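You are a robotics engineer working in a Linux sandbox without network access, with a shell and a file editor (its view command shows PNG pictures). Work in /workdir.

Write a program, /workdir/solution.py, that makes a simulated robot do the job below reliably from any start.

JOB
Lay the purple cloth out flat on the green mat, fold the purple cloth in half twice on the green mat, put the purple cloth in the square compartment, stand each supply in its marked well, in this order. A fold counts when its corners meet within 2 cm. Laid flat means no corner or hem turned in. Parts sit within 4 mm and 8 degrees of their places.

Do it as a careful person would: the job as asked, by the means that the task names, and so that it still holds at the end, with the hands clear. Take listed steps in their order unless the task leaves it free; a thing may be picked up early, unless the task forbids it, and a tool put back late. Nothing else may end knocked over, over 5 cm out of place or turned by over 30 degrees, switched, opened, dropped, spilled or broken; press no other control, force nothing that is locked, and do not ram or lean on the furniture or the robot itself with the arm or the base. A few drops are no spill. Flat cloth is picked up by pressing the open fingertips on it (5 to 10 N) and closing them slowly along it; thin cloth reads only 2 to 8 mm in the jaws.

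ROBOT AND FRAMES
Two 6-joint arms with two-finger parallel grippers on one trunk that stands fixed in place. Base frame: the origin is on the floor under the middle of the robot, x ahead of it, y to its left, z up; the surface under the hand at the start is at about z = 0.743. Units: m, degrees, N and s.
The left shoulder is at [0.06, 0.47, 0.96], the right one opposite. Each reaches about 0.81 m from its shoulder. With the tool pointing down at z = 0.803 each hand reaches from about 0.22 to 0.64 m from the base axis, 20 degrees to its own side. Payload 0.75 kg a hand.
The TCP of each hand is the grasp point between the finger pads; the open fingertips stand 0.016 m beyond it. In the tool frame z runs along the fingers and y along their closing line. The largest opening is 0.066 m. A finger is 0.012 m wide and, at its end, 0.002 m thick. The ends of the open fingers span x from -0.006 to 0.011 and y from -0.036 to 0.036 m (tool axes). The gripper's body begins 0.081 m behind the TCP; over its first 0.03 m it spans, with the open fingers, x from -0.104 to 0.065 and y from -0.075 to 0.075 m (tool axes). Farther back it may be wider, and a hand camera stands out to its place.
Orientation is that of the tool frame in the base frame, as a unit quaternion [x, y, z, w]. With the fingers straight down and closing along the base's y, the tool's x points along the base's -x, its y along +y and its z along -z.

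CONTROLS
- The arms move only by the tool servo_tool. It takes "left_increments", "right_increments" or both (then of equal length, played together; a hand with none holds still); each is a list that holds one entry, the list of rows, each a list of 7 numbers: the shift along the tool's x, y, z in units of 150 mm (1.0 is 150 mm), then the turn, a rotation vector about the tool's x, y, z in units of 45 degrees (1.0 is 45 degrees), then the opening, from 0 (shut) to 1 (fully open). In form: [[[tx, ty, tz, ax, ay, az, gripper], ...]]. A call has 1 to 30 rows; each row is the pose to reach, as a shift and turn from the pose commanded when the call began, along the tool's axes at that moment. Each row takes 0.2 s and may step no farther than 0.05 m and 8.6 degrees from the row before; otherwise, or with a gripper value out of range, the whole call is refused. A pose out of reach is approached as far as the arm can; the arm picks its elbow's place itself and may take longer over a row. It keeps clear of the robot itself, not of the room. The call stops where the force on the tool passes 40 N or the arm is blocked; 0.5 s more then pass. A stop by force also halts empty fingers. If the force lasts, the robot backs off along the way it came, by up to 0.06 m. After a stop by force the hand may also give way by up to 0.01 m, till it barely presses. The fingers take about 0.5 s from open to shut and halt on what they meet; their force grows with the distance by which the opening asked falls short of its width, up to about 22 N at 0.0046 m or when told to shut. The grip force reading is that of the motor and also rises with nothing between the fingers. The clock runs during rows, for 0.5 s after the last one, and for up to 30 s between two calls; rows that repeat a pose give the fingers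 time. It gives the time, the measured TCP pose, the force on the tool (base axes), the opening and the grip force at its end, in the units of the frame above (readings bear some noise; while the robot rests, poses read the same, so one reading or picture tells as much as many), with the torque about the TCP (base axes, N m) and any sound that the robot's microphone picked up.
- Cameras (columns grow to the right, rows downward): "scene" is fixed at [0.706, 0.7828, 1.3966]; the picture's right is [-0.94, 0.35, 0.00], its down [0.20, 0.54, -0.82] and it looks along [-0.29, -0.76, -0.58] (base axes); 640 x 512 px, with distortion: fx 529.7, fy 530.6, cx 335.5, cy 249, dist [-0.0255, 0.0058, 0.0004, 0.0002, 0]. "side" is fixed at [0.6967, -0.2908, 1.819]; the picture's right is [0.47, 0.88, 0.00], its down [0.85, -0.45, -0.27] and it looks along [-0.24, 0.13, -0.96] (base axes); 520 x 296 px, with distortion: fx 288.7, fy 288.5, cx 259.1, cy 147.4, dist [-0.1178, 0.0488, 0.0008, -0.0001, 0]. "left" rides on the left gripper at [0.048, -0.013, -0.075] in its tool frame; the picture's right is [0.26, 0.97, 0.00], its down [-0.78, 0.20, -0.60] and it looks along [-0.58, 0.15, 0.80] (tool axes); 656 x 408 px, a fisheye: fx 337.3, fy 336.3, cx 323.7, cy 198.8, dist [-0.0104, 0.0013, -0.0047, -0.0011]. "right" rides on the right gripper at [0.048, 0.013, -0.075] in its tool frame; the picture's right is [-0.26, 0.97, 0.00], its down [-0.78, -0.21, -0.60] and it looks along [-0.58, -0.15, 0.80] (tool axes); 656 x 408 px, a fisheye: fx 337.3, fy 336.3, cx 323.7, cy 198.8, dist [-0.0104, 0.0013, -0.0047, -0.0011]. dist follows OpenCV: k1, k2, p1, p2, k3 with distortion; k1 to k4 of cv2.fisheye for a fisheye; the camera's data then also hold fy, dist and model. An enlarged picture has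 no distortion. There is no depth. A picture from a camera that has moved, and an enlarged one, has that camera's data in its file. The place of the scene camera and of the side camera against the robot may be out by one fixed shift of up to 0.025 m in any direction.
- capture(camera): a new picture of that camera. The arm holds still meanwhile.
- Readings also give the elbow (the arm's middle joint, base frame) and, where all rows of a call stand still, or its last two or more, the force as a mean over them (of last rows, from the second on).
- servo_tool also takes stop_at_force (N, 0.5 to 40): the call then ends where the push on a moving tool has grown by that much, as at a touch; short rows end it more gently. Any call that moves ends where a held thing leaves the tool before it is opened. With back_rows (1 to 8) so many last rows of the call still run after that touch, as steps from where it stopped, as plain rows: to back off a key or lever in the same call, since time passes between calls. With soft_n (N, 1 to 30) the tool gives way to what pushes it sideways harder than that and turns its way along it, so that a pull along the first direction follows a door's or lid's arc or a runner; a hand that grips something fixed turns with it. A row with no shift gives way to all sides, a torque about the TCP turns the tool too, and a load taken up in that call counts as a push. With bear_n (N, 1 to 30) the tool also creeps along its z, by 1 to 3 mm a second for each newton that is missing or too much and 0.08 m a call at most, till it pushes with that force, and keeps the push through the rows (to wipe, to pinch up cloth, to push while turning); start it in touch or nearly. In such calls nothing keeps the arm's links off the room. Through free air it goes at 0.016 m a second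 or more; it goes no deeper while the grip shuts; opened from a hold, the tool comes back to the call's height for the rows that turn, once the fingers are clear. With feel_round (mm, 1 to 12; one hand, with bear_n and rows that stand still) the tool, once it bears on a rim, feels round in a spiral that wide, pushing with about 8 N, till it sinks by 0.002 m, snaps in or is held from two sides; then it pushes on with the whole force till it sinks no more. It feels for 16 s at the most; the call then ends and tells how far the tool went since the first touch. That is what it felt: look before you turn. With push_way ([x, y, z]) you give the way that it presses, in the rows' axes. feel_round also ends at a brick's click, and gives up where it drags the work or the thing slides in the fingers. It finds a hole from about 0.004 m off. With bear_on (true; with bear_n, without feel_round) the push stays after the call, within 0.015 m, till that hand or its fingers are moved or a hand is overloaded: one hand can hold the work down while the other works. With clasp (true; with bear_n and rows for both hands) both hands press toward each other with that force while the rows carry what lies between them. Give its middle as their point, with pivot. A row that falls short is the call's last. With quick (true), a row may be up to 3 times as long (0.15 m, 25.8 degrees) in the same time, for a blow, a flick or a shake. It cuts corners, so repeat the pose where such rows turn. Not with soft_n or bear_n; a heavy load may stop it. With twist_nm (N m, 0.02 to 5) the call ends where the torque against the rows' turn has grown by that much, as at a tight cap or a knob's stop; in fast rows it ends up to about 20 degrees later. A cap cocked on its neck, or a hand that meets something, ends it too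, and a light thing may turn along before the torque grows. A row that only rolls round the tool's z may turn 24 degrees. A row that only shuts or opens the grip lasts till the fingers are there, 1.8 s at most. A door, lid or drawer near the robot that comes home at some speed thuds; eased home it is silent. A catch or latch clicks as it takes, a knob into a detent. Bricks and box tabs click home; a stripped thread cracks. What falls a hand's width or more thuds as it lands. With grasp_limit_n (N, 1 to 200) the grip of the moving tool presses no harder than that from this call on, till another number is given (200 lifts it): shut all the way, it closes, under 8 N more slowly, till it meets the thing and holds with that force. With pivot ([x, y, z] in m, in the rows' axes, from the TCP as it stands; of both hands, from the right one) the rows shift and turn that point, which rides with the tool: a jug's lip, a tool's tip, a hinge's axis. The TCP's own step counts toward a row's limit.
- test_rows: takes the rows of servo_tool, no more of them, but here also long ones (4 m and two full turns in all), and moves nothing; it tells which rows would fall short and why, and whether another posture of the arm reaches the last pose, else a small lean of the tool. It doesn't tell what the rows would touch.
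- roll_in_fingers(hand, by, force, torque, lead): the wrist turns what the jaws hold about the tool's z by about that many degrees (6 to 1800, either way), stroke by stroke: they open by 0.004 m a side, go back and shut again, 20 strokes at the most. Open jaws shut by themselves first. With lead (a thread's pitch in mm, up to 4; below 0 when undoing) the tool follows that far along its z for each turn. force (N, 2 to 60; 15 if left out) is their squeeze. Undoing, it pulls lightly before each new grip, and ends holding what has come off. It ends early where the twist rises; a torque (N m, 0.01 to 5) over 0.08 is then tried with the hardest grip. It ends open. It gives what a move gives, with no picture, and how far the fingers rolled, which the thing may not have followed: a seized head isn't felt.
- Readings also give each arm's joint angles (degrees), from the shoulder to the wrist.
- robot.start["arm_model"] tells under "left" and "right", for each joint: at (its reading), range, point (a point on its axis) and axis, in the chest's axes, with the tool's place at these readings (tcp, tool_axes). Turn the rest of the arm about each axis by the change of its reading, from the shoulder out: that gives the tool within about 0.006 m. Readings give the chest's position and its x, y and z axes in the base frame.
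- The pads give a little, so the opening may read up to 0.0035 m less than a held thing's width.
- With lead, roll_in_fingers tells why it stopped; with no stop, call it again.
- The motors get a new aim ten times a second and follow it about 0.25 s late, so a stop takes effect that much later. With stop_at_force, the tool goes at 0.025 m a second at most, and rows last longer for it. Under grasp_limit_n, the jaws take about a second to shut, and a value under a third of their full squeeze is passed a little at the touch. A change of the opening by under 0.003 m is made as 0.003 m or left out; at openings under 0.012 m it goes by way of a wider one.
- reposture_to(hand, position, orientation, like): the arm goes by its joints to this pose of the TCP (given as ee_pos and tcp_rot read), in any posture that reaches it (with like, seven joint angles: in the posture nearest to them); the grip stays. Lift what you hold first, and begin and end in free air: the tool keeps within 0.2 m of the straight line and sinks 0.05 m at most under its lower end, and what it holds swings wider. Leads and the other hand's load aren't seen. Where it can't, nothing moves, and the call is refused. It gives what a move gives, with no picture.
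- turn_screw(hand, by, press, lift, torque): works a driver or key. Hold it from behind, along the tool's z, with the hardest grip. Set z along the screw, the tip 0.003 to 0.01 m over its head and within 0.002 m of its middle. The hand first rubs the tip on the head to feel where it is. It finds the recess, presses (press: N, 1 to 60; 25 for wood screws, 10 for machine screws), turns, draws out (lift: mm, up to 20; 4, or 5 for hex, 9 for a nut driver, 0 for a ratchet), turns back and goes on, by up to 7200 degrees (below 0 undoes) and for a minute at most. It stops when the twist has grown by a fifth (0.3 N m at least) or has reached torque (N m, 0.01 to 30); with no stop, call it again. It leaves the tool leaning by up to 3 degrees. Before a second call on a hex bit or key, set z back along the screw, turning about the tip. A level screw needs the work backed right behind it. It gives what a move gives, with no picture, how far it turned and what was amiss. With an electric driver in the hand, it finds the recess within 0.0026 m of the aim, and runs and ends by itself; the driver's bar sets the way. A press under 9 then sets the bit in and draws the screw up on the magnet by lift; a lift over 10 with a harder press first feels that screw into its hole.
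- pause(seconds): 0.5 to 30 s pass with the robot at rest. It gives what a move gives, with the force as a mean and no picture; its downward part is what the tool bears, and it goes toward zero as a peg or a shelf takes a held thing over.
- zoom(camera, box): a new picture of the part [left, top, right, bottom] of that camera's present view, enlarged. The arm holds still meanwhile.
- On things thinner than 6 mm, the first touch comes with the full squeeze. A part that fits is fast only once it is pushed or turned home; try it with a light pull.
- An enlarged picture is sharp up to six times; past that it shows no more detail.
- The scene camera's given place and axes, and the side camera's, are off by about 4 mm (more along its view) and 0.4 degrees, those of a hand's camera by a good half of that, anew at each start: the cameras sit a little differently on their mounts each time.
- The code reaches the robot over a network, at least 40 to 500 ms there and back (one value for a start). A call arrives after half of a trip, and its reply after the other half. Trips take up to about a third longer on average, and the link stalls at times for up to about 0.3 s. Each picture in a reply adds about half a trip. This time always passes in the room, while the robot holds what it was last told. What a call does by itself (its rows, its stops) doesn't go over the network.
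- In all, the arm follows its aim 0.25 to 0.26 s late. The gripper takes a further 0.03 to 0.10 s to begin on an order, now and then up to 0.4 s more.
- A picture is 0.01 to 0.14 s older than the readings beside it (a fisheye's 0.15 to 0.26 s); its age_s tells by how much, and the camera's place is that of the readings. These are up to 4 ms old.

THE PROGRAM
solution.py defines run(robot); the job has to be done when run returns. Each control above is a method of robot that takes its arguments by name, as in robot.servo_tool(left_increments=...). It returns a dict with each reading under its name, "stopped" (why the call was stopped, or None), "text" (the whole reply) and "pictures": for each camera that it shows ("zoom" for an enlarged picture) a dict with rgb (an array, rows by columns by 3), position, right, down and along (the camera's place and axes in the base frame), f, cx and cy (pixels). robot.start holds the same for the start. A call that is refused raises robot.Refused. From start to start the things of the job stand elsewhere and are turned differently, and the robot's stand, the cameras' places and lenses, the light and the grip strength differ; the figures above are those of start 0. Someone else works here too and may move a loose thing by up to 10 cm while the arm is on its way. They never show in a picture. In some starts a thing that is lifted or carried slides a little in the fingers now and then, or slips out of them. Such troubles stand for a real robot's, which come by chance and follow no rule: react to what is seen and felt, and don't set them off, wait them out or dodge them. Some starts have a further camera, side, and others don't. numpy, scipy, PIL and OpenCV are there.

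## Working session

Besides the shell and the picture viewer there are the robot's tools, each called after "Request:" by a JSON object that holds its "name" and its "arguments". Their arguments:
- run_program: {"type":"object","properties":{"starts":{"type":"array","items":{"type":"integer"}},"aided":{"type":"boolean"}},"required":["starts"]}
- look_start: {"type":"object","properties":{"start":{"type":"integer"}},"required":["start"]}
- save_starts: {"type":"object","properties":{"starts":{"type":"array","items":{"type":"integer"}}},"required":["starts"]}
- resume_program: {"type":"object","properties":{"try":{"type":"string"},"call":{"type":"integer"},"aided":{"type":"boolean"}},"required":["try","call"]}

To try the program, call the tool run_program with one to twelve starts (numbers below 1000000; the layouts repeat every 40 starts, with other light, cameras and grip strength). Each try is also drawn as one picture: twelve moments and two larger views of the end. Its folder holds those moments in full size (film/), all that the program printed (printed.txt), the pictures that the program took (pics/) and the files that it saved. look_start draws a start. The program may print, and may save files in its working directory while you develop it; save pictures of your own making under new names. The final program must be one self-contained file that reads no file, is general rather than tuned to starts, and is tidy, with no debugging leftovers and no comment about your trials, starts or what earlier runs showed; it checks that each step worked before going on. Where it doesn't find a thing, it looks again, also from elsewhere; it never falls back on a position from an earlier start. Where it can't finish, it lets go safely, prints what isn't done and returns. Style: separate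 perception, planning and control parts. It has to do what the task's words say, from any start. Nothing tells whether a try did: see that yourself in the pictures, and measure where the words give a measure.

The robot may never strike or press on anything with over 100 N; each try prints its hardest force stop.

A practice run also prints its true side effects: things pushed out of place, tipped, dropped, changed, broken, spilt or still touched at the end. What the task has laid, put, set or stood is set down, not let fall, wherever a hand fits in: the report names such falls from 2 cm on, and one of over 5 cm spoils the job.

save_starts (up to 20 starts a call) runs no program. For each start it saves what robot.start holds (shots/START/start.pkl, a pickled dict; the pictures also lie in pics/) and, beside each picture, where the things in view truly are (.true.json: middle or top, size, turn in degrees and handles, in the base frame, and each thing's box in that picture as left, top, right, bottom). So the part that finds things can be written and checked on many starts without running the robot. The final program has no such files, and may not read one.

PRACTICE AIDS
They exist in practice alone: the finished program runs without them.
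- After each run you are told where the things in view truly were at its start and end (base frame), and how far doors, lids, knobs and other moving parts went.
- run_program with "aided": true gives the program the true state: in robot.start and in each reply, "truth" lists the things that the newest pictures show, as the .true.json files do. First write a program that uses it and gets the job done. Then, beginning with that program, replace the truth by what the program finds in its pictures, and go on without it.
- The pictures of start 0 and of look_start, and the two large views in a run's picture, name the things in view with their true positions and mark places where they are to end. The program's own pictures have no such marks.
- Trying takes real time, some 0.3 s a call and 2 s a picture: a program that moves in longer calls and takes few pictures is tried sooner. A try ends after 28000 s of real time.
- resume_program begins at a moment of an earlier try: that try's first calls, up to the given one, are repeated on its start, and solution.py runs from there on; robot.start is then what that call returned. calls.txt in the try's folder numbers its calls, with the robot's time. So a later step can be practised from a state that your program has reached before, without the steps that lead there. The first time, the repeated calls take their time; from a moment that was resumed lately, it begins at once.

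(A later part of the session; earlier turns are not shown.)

```bash
cd /workdir/dev && cat src/50_cloth_plan.py src/30_cloth_view.py
```

```text
# ======================================================================================
# Planning: holds on the cloth and the ways to lay it
# ======================================================================================
# A hold is a dict from hand to fingertip pose.
#
# In a nip one fingertip presses on the cloth `bite` inside its edge, and the other sweeps up to it along
# `way`: the hem then stands up flat between the jaws. `tips` is the level pose with the tips on the edge.
# A sweep is the reverse: the inner fingertip pins the cloth while the other one strokes it flat up to the edge.
Nip = collections.namedtuple("Nip", "tips way bite layers step")

# A move to unfold the cloth: its kind ("trail" by one tip, "hem" by two corners, or "skew" by a corner and an edge),
# the area that the cloth covered before, and whether it is drawn down away from the robot.
Move = collections.namedtuple("Move", "kind area outward")

NIP_BITE = 0.022
CREASE_BITE = 0.031
FINGER_STEP = {1: 0.0009, 4: 0.003}
FLAP = 0.016
PINCH_INSETS = {1: (0.017, 0.017), 2: (0.02, 0.015)}
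FARTHEST_HANG = 0.72


def work_centre(mat):
    """The place on the mat for the open cloth that both arms reach best."""
    return np.array([np.clip(0.46, mat[0] - 0.022, mat[0] + 0.026), mat[1] + 0.02, MAT_Z])


def is_on_mat(points, mat, margin=0.003):
    return (np.abs(points[..., :2] - mat[:2]) < MAT_HALF + margin).all()


def middle_of(hold):
    return np.mean([tips[:3, 3] for tips in hold.values()], 0)


def line_of(hold):
    """From the right hand's fingertips to the left hand's."""
    return at_height(hold["left"][:3, 3] - hold["right"][:3, 3], 0.0)


def moved(hold, shift):
    return {h: shifted(tips, shift) for h, tips in hold.items()}


def placed(hold, middle, swing):
    """The hold moved to a new middle and turned by so many degrees."""
    move = nudge(np.append(middle - middle_of(hold), UP * math.radians(swing)), middle_of(hold))
    return {h: move @ tips for h, tips in hold.items()}


def widened(hold, extra):
    return {h: shifted(tips, SIDE[h] * unit(line_of(hold)) * extra / 2) for h, tips in hold.items()}


def reachable(arms, hold):
    """The poses in free air, leaning as the reach, the platform and the other hand demand."""
    poses = {}
    for h, tips in hold.items():
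        found = arms[h].within_reach(tips, most=70.0)
        poses[h] = (arms[h].reaching(tips[:3, 3], yaw_and_lean(tips[:3, :3])[0]) if found is None
                    else arms[h].off_platform(found))
    if len(poses) == 2:
        near = min(poses, key=lambda h: poses[h][0, 3])
        for _ in range(12):
            if room_between(arms, poses) < HAND_ROOM:
                poses[near] = swung(poses[near], bearing(-SIDE[near] * line_of(poses)), 2.0)
    return poses


def nip_options(arm, point, inward, bite=NIP_BITE, layers=1, least_tilt=0.0):
    """(cost, nip) for a point on the cloth's edge, the most upright and square to the edge first."""
    options, outward = [], arm.azimuth(point)
    for quarter, skew in itertools.product((90, -90), (0, 10, -10, 20, -20, 32, -32, 46, -46, 65, -65)):
        way, depth = heading(bearing(inward) + skew), bite / math.cos(math.radians(min(abs(skew), 40)))
        farthest = point + way * (depth if way @ heading(outward) > 0 else 0.3 * depth)
        tips = arm.level_pose(farthest if point[0] > 0.35 else point + 0.3 * depth * way, bearing(way) + quarter, least_tilt)
        if tips is not None:
            cost = (skew / 28) ** 2 + (tilt_of(tips[:3, 2]) / 30) ** 2 + abs(wrap(bearing(way) + quarter - outward)) / 600
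            options.append((cost, Nip(pose(point, tips[:3, :3]), way, depth, layers, FINGER_STEP[layers])))
    return sorted(options, key=lambda option: option[0])


def astride(nip, opening, step):
    """The pose with the inner fingertip at the nip's bite and the outer one lower by `step`."""
    roll = turn(np.cross(nip.way, UP) * step / max(opening, 0.01))
    return pose(nip.tips[:3, 3] + nip.way * (nip.bite - opening / 2), roll @ nip.tips[:3, :3])


def clear_of_border(nip, mat):
    """The nip with its outer finger kept from catching on the mat's edge."""
    return nip if is_on_mat(nip.tips[:3, 3] - 0.008 * nip.way, mat, -0.006) else nip._replace(step=-0.0003)


def closed(nips):
    """The hold in which the nips end."""
    return {h: shifted(nip.tips, nip.way * nip.bite) for h, nip in nips.items()}


def best_pair(arms, options):
    """The cheapest nips for both hands that keep them clear of each other; or None."""
    for pair in sorted(itertools.product(*options), key=lambda pair: pair[0][0] + pair[1][0]):
        nips = {h: nip for h, (_, nip) in zip(HANDS, pair)}
        if min(room_between(arms, hold) for hold in (closed(nips), {h: n.tips for h, n in nips.items()})) > HAND_ROOM:
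            return nips
    return None


def edge_options(arm, shape, index, distance, bite, z=MAT_Z):
    """Nip options at that distance along the outline from one of its points."""
    inward = across(unit(shape.along(index, distance + 0.014) - shape.along(index, distance - 0.014)))
    return nip_options(arm, at_height(shape.along(index, distance), z), inward, bite)


def single_nip(arms, shape, index, bite, hands=HANDS, z=MAT_Z):
    """The better hand's nip beside a tip of the outline; or None."""
    options = [(cost - 2 * SIDE[h] * shape.outline[index, 1], {h: nip}) for h in hands for sense in (1, -1)
               for cost, nip in edge_options(arms[h], shape, index, sense * bite, bite, z)[:1]]
    return min(options, key=lambda option: option[0])[1] if options else None


def double_nip(arms, shape, spots, bite):
    """Nips at two spots (a tip's index and a distance from it), and each hand's yaw for the taut edge; or None."""
    spots = sorted(spots, key=lambda spot: -shape.along(*spot)[1])
    runs = {h: bearing(shape.along(k, d + 0.02 * np.sign(d)) - shape.along(k, d - 0.014 * np.sign(d)))
            for h, (k, d) in zip(HANDS, spots)}
    nips = best_pair(arms, [edge_options(arms[h], shape, *spot, bite) for h, spot in zip(HANDS, spots)])
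    if nips is None:
        return None
    return nips, {h: -90 * SIDE[h] * np.sign(-nip.tips[:3, 0] @ heading(runs[h])) for h, nip in nips.items()}


def likely_hems(shape):
    """(log odds, first, last) that the outline runs along one hem between two of its tips, the likeliest first."""
    angles, found = shape.angles(0.016), []
    for pair in itertools.combinations(shape.tips(), 2):
        spots = shape.outline[list(pair)]
        chord, normal = length(spots[1] - spots[0]) / CLOTH_SIDE, across(unit(spots[1] - spots[0]))
        bulge, ends = min((np.abs((shape.stretch(*ends) - spots[0]) @ normal).max(), ends)
                          for ends in (pair, pair[::-1]))
        blunt = np.maximum(angles[list(pair)] - 95, 0).sum()
        found.append((24 * abs((shape.centre - spots[0]) @ normal) - 5 * bulge - 0.038 * blunt - 0.7
                      - 4 * max(0.93 - chord, 0) - 28 * max(chord - 1.02, 0.5 - chord, 0), *ends))
    return sorted(found, reverse=True)


def farthest_pair(shape):
    """Indices of the outline's two points farthest apart, the one nearer to the robot first."""
    apart = length(shape.outline[:, None] - shape.outline)
    return sorted(np.unravel_index(apart.argmax(), apart.shape), key=lambda k: shape.outline[k, 0])


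def unfolding_moves(shape, previous, inset):
    """Two-handed holds worth trying on this silhouette after the previous move, the most promising first."""
    share, hems = shape.area / CLOTH_SIDE ** 2, likely_hems(shape)
    if share > 0.65:
        def merit(odds, first, last):
            chord = shape.outline[last] - shape.outline[first]
            was_held = previous.kind == "hem" and unit(chord)[1] * (1 if previous.outward else -1) > 0.8
            return (0.3 * max(odds, 0.0) + 3 - 12 * max(0.98 - length(chord) / CLOTH_SIDE, 0) - was_held
                    - 0.5 * abs(unit(chord)[0]))
        hems = sorted(((merit(*hem), *hem[1:]) for hem in hems if hem[0] > -1.5), reverse=True)
    stuck = previous.kind == "hem" and shape.area < min(previous.area * 1.1, 0.65 * CLOTH_SIDE ** 2)
    moves = [("hem", [(first, inset), (last, -inset)]) for odds, first, last in hems if odds > -0.3 and not stuck]
    near, far = farthest_pair(shape)
    if previous.kind != "skew" and length(shape.outline[near] - shape.outline[far]) > 1.06 * CLOTH_SIDE:
        moves += [("skew", [(far, -sense * inset), (near, sense * 0.07)]) for sense in (1, -1)]
    if previous.kind == "skew":
        moves += [("hem", [(first, inset), (last, -inset)]) for odds, first, last in hems[:1] if odds > -1.0]
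    return moves


def unfolding_plans(arms, shape, previous, bite):
    """(kind, nips, yaws, sideways shift of the hold over the cloth) of the moves within reach, the best first."""
    for kind, spots in unfolding_moves(shape, previous, bite - 0.009):
        found = double_nip(arms, shape, spots, bite)
        if found:
            overhang = abs(max(spots, key=lambda spot: shape.along(*spot)[1])[1])
            yield kind, *found, 0.0 if kind == "hem" else -0.012 - 0.4 * overhang
    for index in farthest_pair(shape):
        nips = single_nip(arms, shape, index, bite)
        if nips:
            yield "trail", nips, None, 0.0


def squared_up(arms, hold, yaws, middle, share):
    """The hold moved to a new middle, and turned by that share toward lying along y with the given yaws."""
    poses = placed(hold, middle, share * wrap(90 - bearing(line_of(hold))))
    for h, tips in hold.items():
        outward = arms[h].azimuth(tips[:3, 3])
        yaw = outward + wrap(yaw_and_lean(tips[:3, :3])[0] - outward)
        poses[h] = pose(poses[h][:3, 3], tool_axes(yaw + share * (yaws[h] - yaw)))
    return poses


def way_down(last, way, drop, run):
    """Places from which cloth, hanging `drop` long, is drawn over the table along `way` and down to the last one."""
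    knee = 0.82 * drop
    return [last + UP * height - way * back
            for back, height in ((run, drop + 0.025), (run - 0.02, drop), (min(knee + 0.02, run - 0.05), knee),
                                 (0.04, 0.035), (0.0, 0.0))]


def way_over_edge(last, drop, mat):
    """Places from which hanging cloth is drawn up over the table's near edge, which strokes its corners straight.

    Where the robot's platform leaves no gap, the cloth is just drawn down on the table away from the robot.
    """
    edge = mat[0] - MAT_HALF[0] - MAT_MARGIN
    if edge < PLATFORM_FRONT + 0.03:
        return way_down(last, heading(0.0), drop, last[0] - PLATFORM_FRONT - 0.035)
    gap = max(edge - 0.05, PLATFORM_FRONT + 0.012)
    course = ((gap + 0.05, drop + 0.03), (gap, drop + 0.02), (gap, drop - 0.03), (edge + 0.1 * drop, drop - 0.05),
              (edge + 0.62 * drop, 0.52 * drop), (last[0] - 0.03, 0.038))
    return [np.array([x, last[1], MAT_Z + height]) for x, height in course] + [last]


def is_open(shape):
    """Whether the cloth lies so nearly square that smoothing may do the rest."""
    return shape.area > 0.85 * CLOTH_SIDE ** 2 and shape.sides().min() > 0.28 and shape.faults()[0].max() < 0.032


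def is_flat(shape, slack=0.0):
    """Whether no corner or hem is turned in. A corner that merely curls up looks short too, but stays pointed."""
    blunt, wavy = shape.faults()
    blunt += 0.3 * np.maximum(shape.tip_widths() - 0.02, 0.0)
    return shape.sides().min() > 0.324 - slack and blunt.max() < 0.0105 + slack and wavy.max() < 0.0065 + slack


def is_folded(shape, layers, slack):
    """Whether the outline is that of so many layers whose corners meet; layers that are askew enlarge it."""
    wanted = CLOTH_SIDE / np.array([2, 2, layers / 2, layers / 2])
    excess = np.sort(shape.sides()) - wanted
    return excess.min() > -0.008 - slack and excess.max() < 0.017 + slack and np.max(shape.faults()) < 0.016 + slack


def rough_spots(shape, held_corners=()):
    """(point, inward, bite) of the sweeps that lay out turned or raised corners and hems."""
    corners, (blunt, wavy), sides = shape.quadrangle(), shape.faults(), shape.sides()
    spots = []
    for k, corner in enumerate(corners):
        if k in held_corners or blunt[k] > 0.0065 or (not held_corners and min(sides[k - 1], sides[k]) < 0.325):
            spots.append((corner, unit(corners.mean(0) - corner), blunt[k]))
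        hem = np.linspace(corner, corners[(k + 1) % 4], 40)[4:-4]
        missing = -shape.depth(hem)
        if missing.max() > 0.005 + 0.003 * bool(held_corners):
            spots.append((hem[missing.argmax()], across(unit(hem[-1] - hem[0])), missing.max()))
    return [(at_height(point, MAT_Z), inward, np.clip(2 * missing + 0.022, 0.045, 0.075)) for point, inward, missing in spots]


def sweep_turns(arms, spots):
    """The nips for sweeping the spots, for both hands at once where they have room."""
    queues = {h: [] for h in HANDS}
    for point, inward, bite in spots:
        options = {h: nip_options(arms[h], point, inward, bite) for h in HANDS}
        able = [h for h in HANDS if options[h]]
        if able:
            hand = min(able, key=lambda h: options[h][0][0] - 2 * SIDE[h] * point[1])
            queues[hand].append(options[hand])
    turns = []
    for pair in itertools.zip_longest(*queues.values()):
        both = all(pair) and best_pair(arms, [options[:4] for options in pair])
        turns += [both] if both else [{h: options[0][1]} for h, options in zip(HANDS, pair) if options]
    return turns


def facing_hold(arms, left, right, insets):
    """The hold inside the ends of a line on the mat, with the jaws closing across it, as upright as can be."""
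    line = at_height(unit(left - right), 0.0)
    for tilts in sorted(itertools.product(range(0, 43, 2), range(-10, 43, 2)), key=lambda pair: pair[0] ** 2 + 3 * pair[1] ** 2):
        hold = {h: pose(at_height(end, MAT_Z) - SIDE[h] * line * inset, tool_axes(bearing(-line), SIDE[h] * tilt))
                for h, end, inset, tilt in zip(HANDS, (left, right), insets, tilts)}
        if room_between(arms, hold) > HAND_ROOM and all(arms[h].manages(hold[h]) for h in HANDS):
            return hold
    raise Setback("the cloth is out of reach")


def strip_centre(arms, mat):
    """The place for the once folded cloth where the hands best reach the middles of its near and far edges."""
    def margin(centre):
        near, far = (pose(centre + [x, 0.0, 0.0], tool_axes(0.0, tilt)) for x, tilt in ((-0.064, 27.0), (0.069, 2.0)))
        return min(arms["left"].slack(arms["left"].wrist(near)), arms["right"].slack(arms["right"].wrist(far)),
                   arms["left"].room_from_platform(near) - PLATFORM_ROOM)

    return max((mat + [x, y, 0.0] for x in np.arange(-0.10, 0.05, 0.01) for y in np.arange(-0.04, 0.041, 0.01)), key=margin)


def rolled(arms, hold, degrees):
    """The hold with the fingertips swung away from the robot by so much, or by as much more as the reach demands."""
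    for angle in np.arange(degrees, 61.0, 2.0):
        poses = {h: swung(tips, 0.0, angle) for h, tips in hold.items()}
        if all(arms[h].slack(arms[h].wrist(tips)) >= -0.002 for h, tips in poses.items()):
            break
    return poses


def sliding_course(arm, start, goal, swing):
    """Poses with level fingertips that go from start to goal and turn by so many degrees, leaning the least."""
    yaw, shares = arm.azimuth((start + goal) / 2) - swing / 2, np.linspace(0, 1, 8 + int(abs(swing) / 5))
    for tilt in range(0, 43, 3):
        course = [pose(start + share * (goal - start), tool_axes(yaw + share * swing, tilt)) for share in shares]
        if all(map(arm.manages, course)):
            return course
    raise Setback("the cloth is out of reach")


def hauling_hold(arms, shape, bench):
    """A hold for pinching the cloth wherever it lies: deep inside its outline and on even ground."""
    places = shape.grid.xy[::5, ::5].reshape(-1, 2)
    for place in places[np.argsort(-shape.depth(places))[:(shape.depth(places) > 0.02).sum()]]:
        hand, ground = HANDS[int(place[1] < bench.mat[1])], bench.ground(Grid(place, 0.045, 0.005).xy)
        tips = arms[hand].level_pose(at_height(place, ground.max()), arms[hand].azimuth(place)) if np.ptp(ground) < 0.004 else None
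        if tips is not None:
            return {hand: tips}
    raise Setback("the cloth is out of reach")


def shear_of(corners):
    """How far the opposite edges of a nearly square quadrangle are shifted against each other."""
    return (length(corners[0] - corners[2]) - length(corners[1] - corners[3])) / math.sqrt(2)


def skew_of(corners):
    """By how many degrees a quadrangle is turned from lying square with the table."""
    return bearing(corners[2] + corners[3] - corners[0] - corners[1] - across(corners[0] + corners[3] - corners[1] - corners[2]))
# ======================================================================================
# Perception: the cloth
# ======================================================================================

CLOTH_SIDE = 0.33
OUTLINE_STEP = 0.002


def cloth_masks(view):
    """Where a picture shows the cloth, and where a dark part of the robot hides the table."""
    red, blue, bright = view.tints()
    purple = morph((blue > 0.28) & (red > -0.05) & (red < blue + 0.1), cv2.MORPH_OPEN, 1)
    petal = (bright > 95) & (blue > -0.08) & (red > -0.15) & (red < 0.45)
    leaf = (red < 0.02) & (blue < red - 0.25)
    grain = (view.eye[2] - MAT_Z) / view.focal[0]
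    cloth = purple | (petal & (ndimage.distance_transform_edt(~purple) * grain < 0.010))
    cloth = morph(cloth | (leaf & morph(cloth, cv2.MORPH_CLOSE, min(0.008 / grain, 20))), cv2.MORPH_CLOSE, 2)
    red, blue, bright = view.tints(1.5)
    dark = ~cloth & (red > -0.15) & (bright < np.where(blue > -0.22, 110, 55))
    return cloth, morph(morph(dark, cv2.MORPH_OPEN, 3), cv2.MORPH_DILATE, 4)


def evenly_spaced(loop, step):
    closed = np.vstack([loop, loop[:1]])
    run = np.append(0.0, np.cumsum(length(np.diff(closed, axis=0))))
    marks = np.arange(0.0, run[-1], step)
    return np.column_stack([np.interp(marks, run, closed[:, k]) for k in (0, 1)])


class Silhouette:
    """The cloth's shape from above, each part taken from the steepest view that shows it."""

    def __init__(self, views, centre, half, z):
        self.grid = Grid(centre, half, 0.001)
        points = at_height(self.grid.xy, z)
        vote, petals, total = np.zeros((3, *points.shape[:2]))
        for view in views:
            cloth, hidden = cloth_masks(view)
            says = view.from_above(np.where(hidden, 0.0, 2.0 * cloth - 1), points) * unit(view.eye - points)[..., 2] ** 6
            vote, total = vote + says, total + np.abs(says)
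            petals += view.from_above(view.rgb[..., 1] > 0.7 * view.rgb[..., 2], points) * says.clip(0.0)
        self.petals = petals / (total + 1e-9)
        loops = outlines(morph(morph(vote > 0, cv2.MORPH_CLOSE, 4), cv2.MORPH_OPEN, 1))
        self.mask = np.zeros(vote.shape, np.uint8)
        cv2.fillPoly(self.mask, [loop.astype(np.int32) for loop in loops[:1]], 1)
        self.area = self.mask.sum() * self.grid.step ** 2
        self.found = self.area > 0.002
        if self.found:
            self.centre = self.grid.xy[self.mask > 0].mean(0)
            loop = ndimage.gaussian_filter1d(self.grid.place(loops[0][::-1]), 1.0, axis=0, mode="wrap")
            self.outline = evenly_spaced(loop, OUTLINE_STEP)
            self.depths = (ndimage.distance_transform_edt(self.mask)
                           - ndimage.distance_transform_edt(1 - self.mask)) * self.grid.step

    def depth(self, xy):
        """How far inside the outline the points lie."""
        return sample(self.depths, self.grid.cell(np.atleast_2d(xy)))

    def entry(self, xy, inward):
        """Where a line through the point enters the cloth."""
        line = xy + np.arange(-0.04, 0.16, 0.001)[:, None] * inward
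        return line[(self.depth(line) > 0).argmax()]

    def along(self, index, distance=0.0):
        """The outline's point at that distance anticlockwise from the given one."""
        return self.outline[(index + int(round(distance / OUTLINE_STEP))) % len(self.outline)]

    def angles(self, scale):
        """The inner angle at each point of the outline, in degrees."""
        every = np.arange(len(self.outline))
        ahead, behind = (self.along(every, d) - self.outline for d in (scale, -scale))
        return np.degrees(np.arctan2((across(ahead) * behind).sum(1), (ahead * behind).sum(1))) % 360

    def tips(self):
        """Indices of the outline's pointed places."""
        angles = (self.angles(0.016) + self.angles(0.036)) / 2
        return np.flatnonzero((angles == ndimage.minimum_filter1d(angles, 21, mode="wrap")) & (angles < 150))

    def stretch(self, first, last):
        """The outline from one index anticlockwise to another."""
        return self.along(first + np.arange((last - first) % len(self.outline) + 1))

    def quadrangle(self):
        """The corners of four straight edges fitted to the outline: near left, near right, far right, far left."""
        corners = cv2.boxPoints(cv2.minAreaRect((self.outline * 1000).astype(np.float32))).astype(float) / 1000
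        for _ in range(2):
            inward = across(unit(np.roll(corners, -1, 0) - corners))
            nearest = ((self.outline[:, None] - corners) * inward).sum(-1).argmin(1)
            if np.bincount(nearest, minlength=4).min() < 8:
                break
            lines = np.array([cv2.fitLine(self.outline[nearest == k] * 1000, cv2.DIST_HUBER, 1.0, 0.01, 0.001)[:, 0]
                              for k in range(4)], float)
            normals = across(lines[:, :2])
            if np.abs((normals * inward).sum(1)).min() < 0.95:
                break
            offsets = (normals * lines[:, 2:]).sum(1) / 1000
            corners = np.array([np.linalg.solve(normals[[k - 1, k]], offsets[[k - 1, k]]) for k in range(4)])
        return np.roll(corners, -int(unit(np.roll(corners, -1, 0) - corners)[:, 1].argmin()), 0)

    def sides(self):
        corners = self.quadrangle()
        return length(np.roll(corners, -1, 0) - corners)

    def faults(self):
        """For each corner of the quadrangle and each edge after it: how far the outline strays from it."""
        corners = self.quadrangle()
        edges = [np.abs(self.depth(np.linspace(corners[k], corners[(k + 1) % 4], 40)[4:-4])).max() for k in range(4)]
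        return length(self.outline[:, None] - corners).min(0), np.array(edges)

    def tip_widths(self):
        """How wide the outline is just behind its farthest point toward each corner of the quadrangle."""
        corners, widths = self.quadrangle(), []
        for outward in unit(corners - corners.mean(0)):
            reach = self.outline @ outward
            widths.append(np.ptp(self.outline[reach > reach.max() - 0.005] @ across(outward)))
        return np.array(widths)

    def print_from(self, corner, way, low, high):
        """The cloth's print in a square from low to high, along `way` from a corner and to the left of it."""
        steps = np.arange(low, high, self.grid.step)
        places = corner + steps[None, :, None] * way + steps[:, None, None] * across(way)
        return sample(blur(self.petals, 1.5), self.grid.cell(places))

    def top_corner(self, flat):
        """Find the flat cloth's near right corner, which folding brings to the top, by the print round it.

        Gives the quadrangle from the open corner on, that corner's place, and how well the print matches.
        """
        corners, known = self.quadrangle(), flat.quadrangle()
        whole, part = (flat.print_from(known[1], unit(known[2] - known[1]), 0.004, size) for size in (0.125, 0.075))

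        def match(patch, k, skew):
            way = heading(bearing(corners[(k + 1) % 4] - corners[k]) + skew)[:2]
            seen = self.print_from(corners[k], way, -0.008, 0.045 + len(patch) * self.grid.step)
            _, score, _, cell = cv2.minMaxLoc(cv2.matchTemplate(seen, patch, cv2.TM_CCOEFF_NORMED))
            return score, k, corners[k] + (np.array(cell) * self.grid.step - 0.012) @ [way, across(way)]

        first = max(itertools.product(range(4), (-8, -4, 0, 4, 8)), key=lambda guess: match(whole, *guess)[0])[0]
        score, _, place = max((match(part, first, skew) for skew in range(-14, 15, 2)), key=lambda found: found[0])
        return np.roll(corners, -first, 0), place, score

    def agrees_with(self, view, point, reach=0.07):
        """Whether a hand's picture shows the cloth round the point where this silhouette has it."""
        places = Grid(point, reach, 0.003).xy.reshape(-1, 2)
        pixels = view.project(at_height(places, point[2] + 0.003))
        cloth, hidden = (sample(mask, pixels) > 0.5 for mask in cloth_masks(view))
        depth = self.depth(places)
        telling = view.shows(pixels) & ~hidden & (np.abs(depth) > 0.012)
        return (cloth != (depth > 0))[telling].sum() <= 0.2 * telling.sum()


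def edge_offset(view, point, inward, reach=0.03):
    """How far from the point, along `inward`, a hand's picture has the cloth's edge; or None."""
    cloth, hidden = cloth_masks(view)
    steps, found = np.arange(-reach, reach, 0.0005), []
    for aside in np.linspace(-0.006, 0.006, 5):
        pixels = view.project(point + aside * np.cross(inward, UP) + steps[:, None] * inward)
        first = (sample(cloth, pixels, 0.0) > 0.5).argmax()
        if first > 3 and sample(hidden, pixels[first - 3:first], 1.0).max() < 0.5:
            found.append(steps[first])
    return np.median(found) if found else None
```

```bash
cd /workdir/dev && cat src/60_rig.py common.py e30.py harness.py build.sh
```

```text
# ======================================================================================
# Control: motion and cameras
# ======================================================================================

ROW_SHIFT = 0.049
ROW_TURN = math.radians(8.4)
CALL_ROWS = 30
EMPTY_GAP = 0.0007
LARGEST_SHORTFALL = 0.07
JOINT_FRICTION = np.radians([0.15, 0.0, 0.5, 0.25, 0.3, 0.3])
FRICTION_PER_METRE = np.radians([0.0, 2.6, 0.0, 0.0, 0.0, 0.0])
JOINT_DROOP = np.radians([0.0, 0.45, 0.0, 0.0, 0.0, 0.0])
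DROOP_PER_METRE = np.radians([0.0, -2.7, 0.0, 0.0, 0.0, 0.0])
JOINT_STIFFNESS = np.array([150.0, 500.0, 420.0, 40.0, 80.0, 40.0])
USUAL_POSTURE = [0.0, 0.0, 0.0, 90.0, 0.0, 80.0, 0.0]


class Rig:
    """Moves the fingertips to true poses in the table frame and takes corrected pictures.

    The table frame is the base frame, turned about the mat's middle to lie square with the mat.
    """

    def __init__(self, robot):
        self.robot = robot
        self.state = robot.start
        self.fixed = [c for c in ("scene", "side") if c in robot.start["pictures"]]
        self.gain = {}
        self.camera_fix = {c: np.eye(4) for c in self.fixed}
        self.opening = {h: float(np.clip(self.state[h + "_opening"], 0, FULL_OPENING)) for h in HANDS}
        self.droop = {h: JOINT_DROOP.copy() for h in HANDS}
        self.adrift = set()
        self.set_frame(np.eye(4))
        self.command = {h: self.base_reading(h) for h in HANDS}

    def set_frame(self, frame):
        self.frame = frame
        start = self.robot.start
        chest = frame @ pose(start["chest position"], np.array(start["chest axes"]).T)
        self.arms = {h: Arm(start["arm_model"][h], chest) for h in HANDS}

    # ---- readings

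    def base_reading(self, hand):
        return pose(self.state[hand + "_ee_pos"], Rotation.from_quat(self.state[hand + "_tcp_rot"]).as_matrix())

    def reading(self, hand):
        return self.frame @ self.base_reading(hand)

    def tips(self, hand):
        return self.arms[hand].tips_at(self.reading(hand))

    def place(self, hand):
        return self.tips(hand)[:3, 3]

    def gap(self, hand):
        return self.state[hand + "_opening"]

    def force(self, hand):
        return self.frame[:3, :3] @ self.state.get(hand + "_mean force", self.state[hand + "_force"])

    # ---- motion

    def pause(self, seconds=0.5):
        self.state = self.robot.pause(seconds=seconds)

    def commands_for(self, hand, path, rest):
        """Base-frame commands that lead the joints by their friction and droop along a fingertip path."""
        arm, before, commands = self.arms[hand], self.reading(hand), []
        for tips in path:
            aim = arm.reading_for(tips)
            jacobian, lever = arm.jacobian(aim), length((aim[:3, 3] - arm.shoulder)[:2])
            friction = JOINT_FRICTION + FRICTION_PER_METRE * lever
            droop = self.droop[hand] + DROOP_PER_METRE * lever
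            travel = np.linalg.lstsq(jacobian, twist_between(before, aim), rcond=0.01)[0]
            commands.append(nudge(jacobian @ (friction * np.tanh(2 * travel / friction) + droop), aim[:3, 3]) @ aim)
            before = aim
        if rest:
            commands += [commands[-1], nudge(jacobian @ droop, before[:3, 3]) @ before]
        return [np.linalg.inv(self.frame) @ c for c in commands]

    def split(self, rows):
        """Rows of (command, opening) by hand, divided so that each step is within the limits."""
        steps, before = [], self.command
        for row in rows:
            moves = {h: twist_between(before[h], command) for h, (command, _) in row.items()}
            parts = int(max(max(length(m[:3]) / ROW_SHIFT, length(m[3:]) / ROW_TURN) for m in moves.values())) + 1
            steps += [{h: (nudge(moves[h] * part / parts, before[h][:3, 3]) @ before[h], row[h][1]) for h in row}
                      for part in range(1, parts + 1)]
            before = {h: row[h][0] for h in row}
        return steps

    def send(self, commands, opening, **options):
        """Play base-frame commands with an opening or one a row, for all or by hand. Slips do not end them."""
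        if not isinstance(opening, dict):
            opening = {} if opening is None else dict.fromkeys(commands, opening)
        widths = {h: np.atleast_1d(opening.get(h, self.opening[h])) for h in commands}
        rows = [{h: (command, widths[h][min(k, len(widths[h]) - 1)]) for h, command in zip(commands, row)}
                for k, row in enumerate(zip(*commands.values()))]
        rows, stalls = self.split(rows), 0
        while rows:
            increments, count = {}, len(rows)
            for h in commands:
                origin, listed = np.linalg.inv(self.command[h]), []
                for row in rows[:CALL_ROWS]:
                    self.command[h], self.opening[h] = row[h]
                    step = origin @ self.command[h]
                    listed.append([*(step[:3, 3] / 0.15), *(np.degrees(turn_vector(step[:3, :3])) / 45),
                                   np.clip(self.opening[h] / FULL_OPENING, 0, 1)])
                increments[h + "_increments"] = [np.array(listed).tolist()]
            self.state = self.robot.servo_tool(**increments, **options)
            rows = self.split(rows[self.rows_played(commands):])
            stalls += len(rows) >= count
            if stalls > 2:
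                raise Setback("an arm cannot go on")

    def rows_played(self, hands):
        """How many rows of the last call are done with; raises Setback if the arms met an obstacle."""
        text = self.state["text"]
        ended = re.search(r"(?:stopped in|as far as the arm can:) row (\d+)", text)
        if not ended and not self.state["stopped"]:
            return CALL_ROWS
        self.command.update({h: self.base_reading(h) for h in hands})
        self.adrift.update(hands)
        if self.state["stopped"]:
            if not ended or "held thing left" not in text:
                raise Setback("an arm met an obstacle")
            return max(int(ended.group(1)) - 1, 1)
        if max(map(float, re.findall(r"short by ([\d.]+) m", text)), default=0.0) > LARGEST_SHORTFALL:
            raise Setback("a place is out of reach")
        return int(ended.group(1))

    def reposture(self, hand, tips):
        """Go by the joints to a pose in free air; after that the commanded pose is known exactly."""
        command = self.commands_for(hand, [tips], True)[-1]
        try:
            self.state = self.robot.reposture_to(hand=hand, position=command[:3, 3].tolist(), like=USUAL_POSTURE,
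                                                 orientation=Rotation.from_matrix(command[:3, :3]).as_quat().tolist())
        except self.robot.Refused:
            return
        self.command[hand] = self.base_reading(hand) if self.state["stopped"] else command
        self.adrift.discard(hand)

    def follow(self, paths, opening=None, rest=False, **options):
        """Play fingertip paths of equal length, one pose a row. With `rest` the arms end without drift."""
        self.send({h: self.commands_for(h, path, rest) for h, path in paths.items()}, opening, **options)

    def route(self, stops, pace=0.045):
        """Paths through each hand's list of poses, the hands passing their n-th poses together."""
        paths = {h: [self.tips(h)] for h in stops}
        for leg in zip(*stops.values()):
            moves = [twist_between(paths[h][-1], t) for h, t in zip(stops, leg)]
            count = int(max(max(length(m[:3]) / pace, length(m[3:]) / (0.92 * ROW_TURN)) for m in moves)) + 1
            for h, t in zip(stops, leg):
                paths[h] += self.arms[h].straight_way(paths[h][-1], t, count)
        return {h: path[1:] for h, path in paths.items()}

    def go(self, stops, opening=None, pace=0.045, rest=False, **options):
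        """Move through free air; coming to rest also teaches how far the joints droop."""
        self.follow(self.route(stops, pace), opening, rest, **options)
        if rest and not self.state["stopped"] and "out of reach" not in self.state["text"]:
            for h, poses in stops.items():
                self.droop[h] += 0.7 * np.clip(self.joint_error(h, poses[-1]), -0.04, 0.04)

    def joint_error(self, hand, tips):
        aim = self.arms[hand].reading_for(tips)
        return np.linalg.lstsq(self.arms[hand].jacobian(aim), twist_between(self.reading(hand), aim), rcond=0.01)[0]

    def settle(self, goals, tolerance, tries=3):
        """Correct the hands' poses until their fingertips are within the tolerance."""
        for _ in range(tries):
            if all(length(self.place(h) - t[:3, 3]) < tolerance for h, t in goals.items()):
                break
            self.go({h: [t] for h, t in goals.items()}, rest=True)

    def work(self, twists, opening=None, **options):
        """Play twists about the fingertips from the present commands, one a row, as for pressing or gripping."""
        back = np.linalg.inv(self.frame)
        self.send({h: [back @ nudge(twist, self.place(h)) @ self.frame @ self.command[h] for twist in rows]
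                   for h, rows in twists.items()}, opening, **options)

    def push(self, shifts, opening=None, **options):
        """Play a shift, or one a row, from the present commands."""
        self.work({h: np.pad(np.atleast_2d(rows), ((0, 0), (0, 3))) for h, rows in shifts.items()}, opening, **options)

    def grip(self, hands, opening, **options):
        self.push({h: np.zeros((np.size(opening), 3)) for h in hands}, opening, **options)

    def give(self, hand, force):
        """The twist of the command that makes the soft joints press down so much harder at the fingertips."""
        jacobian = self.arms[hand].jacobian(self.reading(hand))
        return jacobian @ (-jacobian[2] * force / JOINT_STIFFNESS)

    # ---- pictures

    def develop(self, camera, picture):
        view = View(picture, self.frame)
        fix = self.camera_fix[camera] if camera in self.fixed else self.arms[camera].correction(self.reading(camera))
        view.pose = fix @ view.nominal
        if self.gain.get(camera) is None:
            self.gain[camera] = colour_gain(view)
        if self.gain[camera] is not None:
            view.rgb = view.rgb * self.gain[camera]
        return view

    def first_view(self, camera):
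        return self.develop(camera, self.robot.start["pictures"][camera])

    def look(self, camera):
        return self.develop(camera, self.robot.capture(camera=camera)["pictures"][camera])

    def look_at(self, camera, points):
        """A fixed camera's picture, enlarged to the part that holds the points."""
        whole = self.first_view(camera)
        pixels = whole.project(points)
        low = np.clip(pixels.min(0), 0, whole.size - 40)
        high = np.clip(pixels.max(0), low + 40, whole.size)
        box = [int(v) for v in (*low, *high)]
        return self.develop(camera, self.robot.zoom(camera=camera, box=box)["pictures"]["zoom"])


def holding(rig, hands):
    return all(rig.opening[h] == 0.0 and rig.gap(h) > EMPTY_GAP for h in hands)


def parking_pose(rig, hand):
    arm = rig.arms[hand]
    return pose(at_height(arm.shoulder + 0.30 * heading(8 * SIDE[hand]), MAT_Z + 0.26), tool_axes())


def park(rig, hands=HANDS):
    """Raise the hands and swing them out of the fixed cameras' view of the mat."""
    stops = {}
    for h in hands:
        raised = at_height(rig.place(h), max(rig.place(h)[2], MAT_Z + 0.13))
        yaw, lean = yaw_and_lean(rig.tips(h)[:3, :3])
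        stops[h] = [rig.arms[h].reaching(raised, yaw, length(lean)), parking_pose(rig, h)]
    if stops:
        with contextlib.suppress(Setback):
            rig.go(stops)
    for h in rig.adrift.intersection(hands):
        rig.reposture(h, parking_pose(rig, h))


def recover(rig, mat, why):
    """After a setback: set down on the mat whatever the hands still hold, let go and park them."""
    print(f"Setback: {why}.")
    setback(why)  #D
    full = [h for h in HANDS if holding(rig, [h])]
    for h in set(HANDS).difference(full):
        park(rig, [h])
    if full:
        stops = {}
        for h in full:
            here, yaw = rig.place(h), yaw_and_lean(rig.tips(h)[:3, :3])[0]
            there = mat + [-0.05, 0.1 * SIDE[h], 0.03]
            if (np.abs(here - mat)[:2] < MAT_HALF - 0.03).all():
                there[:2] = here[:2]
            high = max(here[2], MAT_Z + 0.09)
            stops[h] = [rig.arms[h].reaching(p, yaw) for p in (at_height(here, high), at_height(there, high), there)]
        holds = [reachable(rig.arms, dict(zip(full, poses))) for poses in zip(*stops.values())]
        rig.go({h: [hold[h] for hold in holds] for h in full}, pace=0.03)
        rig.grip(full, max(rig.gap(h) for h in full) + 0.02)
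        park(rig, full)
TN = dict(zip(SUPPLIES, ("small glue pot", "blue pin tube", "red ribbon roll", "gold thread bobbin", "small foam ball")))
VARIANT = {}
def true_centre(s): return true(SPY.truth[TN[s]]["centre"]) if TN[s] in SPY.truth else np.zeros(3)
def true_tilt(s): return SPY.truth.get(TN[s], {}).get("tilt")
def true_case():
    t = SPY.truth.get("square compartment", dict(top=[0, 0, 0], yaw=0)); yaw = t["yaw"]; yaw = wrap(yaw, 90.0)
    return pose(at_height(true(t["top"]), RIM_Z), turn(UP * math.radians(yaw))) @ pose([-0.153, 0, 0])
def case_error(case): return mm((case - true_case())[:2, 3]) + [round(bearing(case[:3, 0]) - bearing(true_case()[:3, 0]), 1)]
def seat_error(s): return mm(true_centre(s) - well_of(true_case(), s) - UP * (s.height / 2 - WELL_DEPTH))
def spread_of(cs): return mm(length(cs[:, None] - cs).max())
def nipped(rig, nips): say("RES nipped", [(h[0], round(rig.gap(h) * 1000, 1), mm(n.bite), round(tilt_of(n.tips[:3, 2]))) for h, n in nips.items()])
def setback(why): say("RES SETBACK", why, [l.split(" in ")[-1] for l in traceback.format_exc().split("\n") if l.startswith("  File")][1:])
def hanging(rig, hold):
    closeup(rig, middle_of({h: rig.tips(h) for h in hold}) - UP * 0.07, "hang", 0.13)
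    line = unit(line_of({h: rig.tips(h) for h in hold})); A = np.array([np.cross(line, UP), line, UP]).T
    say("RES hanging", [round(rig.gap(h) * 1000, 1) for h in hold], mm((true_corners()[VARIANT["order"]] - np.mean([rig.place(h) for h in hold], 0)) @ A))
def stacked(rig, tag, way, held=False):
    rig.robot.capture(camera=rig.fixed[-1]); cs = true_corners(); A = np.array([way, np.cross(UP, way), UP]).T
    if spread_of(cs) > 200:
        o = VARIANT["order"]
        say("RES", tag[:8], [mm(np.append(((cs[a] - cs[b]) @ A)[:2], (cs[[a, b], 2] - MAT_Z))) for a, b in ((o[0], o[1]), (o[3], o[2]))])
    else: say("RES", tag[:8], spread_of(cs), mm((cs[VARIANT["order"]] - at_height(cs.mean(0), MAT_Z)) @ A))
    return spread_of(cs)
def ordered():
    cs = true_corners(); d = cs - cs.mean(0)
    return cs[[int((d[:, 0] * sx + d[:, 1] * sy).argmax()) for sx, sy in ((-1, 1), (-1, -1), (1, -1), (1, 1))]]
def note_flat():
    "order: top to bottom of the final stack"
    cs = true_corners(); d = cs - cs.mean(0); k = lambda sx, sy: int((d[:, 0] * sx + d[:, 1] * sy).argmax())
    VARIANT["order"] = [k(-1, -1), k(1, -1), k(1, 1), k(-1, 1)]
def gathered(rig, hold, tag, layers):
    if layers == 1: return say("RES pinch", layers, tag, [round(rig.gap(h) * 1000, 1) for h in hold])
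    keep(rig.look("left"), "pinchleft")
    line = unit(line_of(hold)); cs = (true_corners()[VARIANT["order"]] - middle_of(hold)) @ np.array([np.cross(line, UP), line, UP]).T
    say("RES pinch", layers, tag, [round(rig.gap(h) * 1000, 1) for h in hold], mm(cs[:, :2]))
def old_flat(d, mat):
    import glob
    n = int(sorted(glob.glob(d + "/d_*_flat.png"))[0].split("/")[-1][2:5]); vs = []
    for f in sorted(glob.glob(d + "/v/*.pkl")):
        if n - 1 <= int(f.split("/")[-1][:3]) <= n:
            p = pickle.load(open(f, "rb")); v = View(p["picture"], p["frame"]); v.pose = p["pose"]; v.rgb = v.rgb * p["gain"]; vs.append(v)
    return Silhouette(vs, mat, 0.32, MAT_Z + 0.002)
DEADLINE = 1500
def gathered(rig, hold, tag, layers):
    if layers == 1: return say("RES pinch", layers, tag, [round(rig.gap(h) * 1000, 1) for h in hold])
    keep(rig.look("left"), "pinchleft")
    line = unit(line_of(hold)); cs = (true_corners()[VARIANT["order"]] - middle_of(hold)) @ np.array([np.cross(line, UP), line, UP]).T
    say("RES pinch", layers, tag, mm(PINCH_OPENING[2]), VARIANT["extra"], [round(rig.gap(h) * 1000, 1) for h in hold], mm(cs[:, :2]))
def experiment(robot):
    n = start_number(); PINCH_FORCE[2] = 14.0; PINCH_OPENING[2] = (0.054, 0.058, 0.062)[n % 3]; VARIANT["extra"] = (0.0, 5.0)[n % 2]
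    rig = Rig(robot)
    park(rig); SPY.mat = mat = locate_mat(rig); calibrate_arms(rig, mat); park(rig); checkpoint(rig, "cal"); say("RES cams", rig.fixed)
    bench = Bench(mat, survey_case(rig, mat))
    put_cloth_away(rig, bench)
    stow_supplies(rig, bench); say("RES END", [s.name for s in bench.waiting])


# ---------------- development harness (not part of the final program)
import os, pickle, time, traceback
np.set_printoptions(suppress=True, precision=4, linewidth=200)
_T0 = time.time()
def say(*a):
    with open("log.txt", "a") as f: print("[#%d %.0fs r%.0f]" % (SPY.n, SPY.time, time.time() - _T0), *a, file=f)
class Spy:
    def __init__(self, robot):
        self.robot = robot; self.start = dict(robot.start); self.Refused = robot.Refused; self.n = 0; self.time = 0; self.truth = {}; self.entries = []; self.mat = None
        self.note("start", {}, robot.start)
    def note(self, name, kw, r):
        for t in r.get("truth", []): self.truth[t["name"]] = t
        self.time = r.get("time", self.time)
        self.entries.append((self.n, name, kw, {k: v for k, v in r.items() if k != "pictures"}))
    def __getattr__(self, name):
        def call(**kw):
            if time.time() - _T0 > globals().get("DEADLINE", 2400): raise TimeoutError("practice time limit")
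            r = getattr(self.robot, name)(**kw); self.n += 1; self.note(name, kw, r)
            extra = [l for l in r["text"].split("\n") if l and not l.startswith(("time", "left_", "right_", "chest", "stops so", "taken")) and "joints allow" not in l and " times;" not in l]
            if extra: say("REPLY", name, extra)
            return r
        return call
_develop = Rig.develop
def _keep(self, camera, picture):
    view = _develop(self, camera, picture)
    if not any(picture is p for p in self.robot.start["pictures"].values()):
        os.makedirs("v", exist_ok=True); view.tag = "%03d_%s" % (SPY.n, camera)
        pickle.dump(dict(picture=picture, pose=view.pose, gain=self.gain[camera], truth=dict(SPY.truth), frame=self.frame, mat=getattr(SPY, "mat", None), tips={h: self.tips(h) for h in HANDS}, gap={h: self.gap(h) for h in HANDS}), open("v/%s.pkl" % view.tag, "wb"))
    return view
Rig.develop = _keep
def start_number():
    import re; return int(re.findall(r"start(\d+)", os.getcwd())[-1])
def checkpoint(rig, name, **extra):
    d = {k: v for k, v in rig.__dict__.items() if k not in ("robot", "arms", "state")}
    pickle.dump(dict(rig=d, arms={h: a.__dict__ for h, a in rig.arms.items()}, state={k: v for k, v in rig.state.items() if k != "pictures"}, start=SPY.start, n=SPY.n, mat=SPY.mat, truth=SPY.truth, extra=extra), open("ck_%s.pkl" % name, "wb"))
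    say("CHECKPOINT", name)
def restore(path):
    c = pickle.load(open(path, "rb")); SPY.start = c["start"]; SPY.n = c["n"]; SPY.mat = c["mat"]; SPY.truth = {**c["truth"], **SPY.truth}
    rig = Rig(SPY); rig.__dict__.update(c["rig"]); rig.state = c["state"]
    for h in HANDS: rig.arms[h].__dict__.update(c["arms"][h])
    return rig, c["mat"], c["extra"]
def true(points):
    return np.array(points) - np.array(SPY.truth["green mat"]["top"]) + SPY.mat
def true_corners():
    return true(SPY.truth["purple cloth"]["own_corners"])
def report(tag):
    if "purple cloth" in SPY.truth: say(tag, "open", SPY.truth["purple cloth"]["lies_open"], "corners(mm, mat)", ((true_corners() - SPY.mat) * 1000).round().astype(int).tolist())
_main = globals().get("run")
def run(robot):
    global SPY
    SPY = Spy(robot)
    try: (globals().get("experiment") or _main)(SPY)
    except Exception: say(traceback.format_exc()); print(traceback.format_exc().strip().split("\n")[-1][:200])
    finally: say("END"); pickle.dump(SPY.entries, open("log.pkl", "wb"))
def err(rig, goals):
    return {h[0]: ((rig.place(h) - t[:3, 3]) * 1000).round(1).tolist() for h, t in goals.items()}
_sil = Silhouette.__init__
def _sil_keep(self, views, *a, **k):
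    _sil(self, views, *a, **k); self.views = views
Silhouette.__init__ = _sil_keep
def draw(shape, hold, name, marks=()):
    g = Grid(shape.grid.xy.mean((0, 1)), min(0.25, shape.grid.xy.shape[0] * shape.grid.step / 2), 0.001); v = max(shape.views, key=lambda v: -v.pose[2, 2])
    im = np.ascontiguousarray(np.clip(v.from_above(v.rgb, at_height(g.xy, MAT_Z + 0.002)) * 1.2, 0, 255).astype(np.uint8)[..., ::-1])
    P = lambda p: tuple(int(round(x)) for x in g.cell(p))
    if shape.found:
        for p in shape.outline[::2]: cv2.circle(im, P(p), 0, (255, 255, 255))
    for h, t in hold.items(): cv2.line(im, P(t[:3, 3] - t[:3, 1] * 0.016), P(t[:3, 3] + t[:3, 1] * 0.016), (0, 255, 255) if h == "left" else (255, 255, 0), 3)
    for p in marks: cv2.drawMarker(im, P(p), (0, 255, 0), 0, 8)
    if "purple cloth" in SPY.truth:
        for k, c in enumerate(true_corners()): cv2.circle(im, P(c), 4, (0, 0, 255) if k % 2 else (0, 160, 255), 2)
    cv2.imwrite("d_%03d_%s.png" % (SPY.n, name), im)
def snapshot(rig, mat, name):
    report(name)
    v = rig.look_at("scene", np.vstack([at_height(box_corners(mat, 0.2), MAT_Z), [rig.place(h) for h in HANDS]]))
    cv2.imwrite("d_%03d_%s.png" % (SPY.n, name), np.clip(v.rgb[..., ::-1] * 1.2, 0, 255).astype(np.uint8))
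def resume():
    import glob
    for f in sorted(glob.glob("/workdir/runs/*/log.pkl"), reverse=True):
        cks = glob.glob(f[:-7] + "ck_*.pkl")
        if not cks or "start%d/" % start_number() not in f and "start%d_" % start_number() not in f: continue
        for n, _, _, r in pickle.load(open(f, "rb")):
            if "left_ee_pos" in r and abs(r["time"] - SPY.start["time"]) < 2.0 and length(np.array(r["left_ee_pos"]) - SPY.start["left_ee_pos"]) < 0.002:
                say("RESUME", f); now = SPY.start; rig, mat, _ = restore(cks[0]); rig.state = now; SPY.n = 0
                for h in HANDS: rig.opening[h] = float(np.clip(now[h + "_opening"], 0, 0.066)); rig.reposture(h, parking_pose(rig, h))
                checkpoint(rig, "resumed"); return rig, mat
    raise Exception("no checkpoint for %s in %s" % (SPY.start["time"], os.getcwd()))
def keep(view, name):
    cv2.imwrite("d_%03d_%s.png" % (SPY.n, name), np.clip(view.rgb[..., ::-1] * 1.3, 0, 255).astype(np.uint8))
def closeup(rig, p, name, half=0.05, camera="scene"):
    keep(rig.look_at(camera, np.asarray(p) + np.array(list(itertools.product((-half, half), repeat=3)))), name)
def mm(v): return (np.asarray(v) * 1000).round().astype(int).tolist()
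#!/bin/bash
# build.sh [experiment.py] : development build with harness;  build.sh final : plain program
cd /workdir/dev
python3 - "$@" <<'P'
import sys,glob
s="\n\n\n".join(open(f).read().strip("\n") for f in sorted(glob.glob('src/*.py')))+"\n"
open('lib.py','w').write(s+"\ndef say(*a): print(*a)\ndef report(*a): pass\n")
if sys.argv[1:]==['final']:
    s="".join(l for l in s.splitlines(True) if not l.rstrip().endswith('#D'))
else:
    s+=open('harness.py').read()+"".join(open(f).read() for f in sys.argv[1:])
compile(s,'solution.py','exec'); open('../solution.py','w').write(s)
P
```

```bash
cd /workdir/runs/044_start257 && cat log.txt | cut -c1-230; ls
```

```text
[#0 182s r1] RESUME /workdir/runs/043_start257/log.pkl
[#2 184s r4] CHECKPOINT resumed
[#4 184s r7] RES tilts [22, 4] [392, -68, 743]
[#10 194s r34]   step [(14.4, -0.2), (11.5, -0.1)]
[#11 195s r41]   step [(15.0, -0.3), (13.3, 0.1)]
[#12 196s r47]   step [(10.8, -0.2), (18.2, -0.1)]
[#13 196s r53]   step [(13.7, 0.0), (17.0, -0.1)]
[#13 196s r53]   force {'l': [-0.6, -0.4, 4.2], 'r': [1.1, 1.6, 1.3]} [array([-2. ,  6.1, 13.7]), array([-1.2, -1.4, 17. ])] level [0.0, -0.1]
[#14 200s r83] REPLY servo_tool ['stopped in row 10 (right hand): the held thing left the tool; the commanded pose is now the measured one']
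[#17 203s r112] RES pinch 2 15.0 [4.0, 3.3] [[-152, 78], [-157, 78], [150, 89], [151, 89]]
[#19 206s r144] RES hanging [4.0, 3.3] [[-23, 84, -148], [11, 80, -159], [12, 83, -155], [14, 84, -154]]
[#27 224s r300] RES seen [7, 1] 0.97 [172, 175, 167, 166]
[#28 224s r302] RES released 9 [[2, 0, 5], [-5, -1, 3], [-1, 1, 3], [3, 0, 1]]
[#29 224s r303] CHECKPOINT released
[#33 234s r328]   step [(7.8, -0.1), (10.3, 0.0)]
[#33 234s r328]   force {'l': [0.0, 1.0, 0.4], 'r': [0.4, -1.0, 2.8]} [array([ 0.8, -0.8,  7.8]), array([-7.9, -6.5, 10.3])] level [-0.1, 0.0]
[#34 234s r330] RES pinned 9 [[2, 0, 5], [-5, -1, 3], [0, 1, 2], [4, 0, 1]]
[#34 234s r330]   shove 18
[#35 235s r335]   shove 11
[#36 237s r342]   shove -4
[#37 237s r343] RES shoved 21 [[5, -1, 21], [-3, -1, 5], [-1, 2, 5], [-2, 2, 1]]
[#41 242s r360] RES seen [7, 0] 0.97 [170, 175, 169, 166]
[#42 242s r361] RES tucked 9 [[3, 1, 6], [-5, -1, 3], [-1, 0, 2], [3, 0, 1]]
[#43 242s r362] CHECKPOINT tucked
[#46 250s r374]   step [(4.9, -0.1)]
[#46 250s r374]   force {'r': [-0.1, 0.1, 0.8]} [array([-1. , -1.7,  4.9])] level [-4.8]
[#48 252s r392] RES drawn 9 [[2, 2, 4], [-5, -1, 4], [-1, 0, 2], [3, 0, 1]]
[#52 257s r416] RES seen [4, 2] 0.98 [169, 175, 169, 167]
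[#53 257s r417] RES pulled 8 [[2, 0, 5], [-5, -1, 3], [-1, 0, 2], [3, 0, 1]]
[#54 257s r419] CHECKPOINT pulled
[#54 257s r419] END
calls.txt
ck_pulled.pkl
ck_released.pkl
ck_resumed.pkl
ck_tucked.pkl
d_017_pinchleft.png
d_019_hang.png
d_029_released.png
d_038_shoved.png
d_043_tucked.png
d_049_drawn.png
d_054_pulled.png
film
film.png
log.pkl
log.txt
pics
printed.txt
solution.py
v
```

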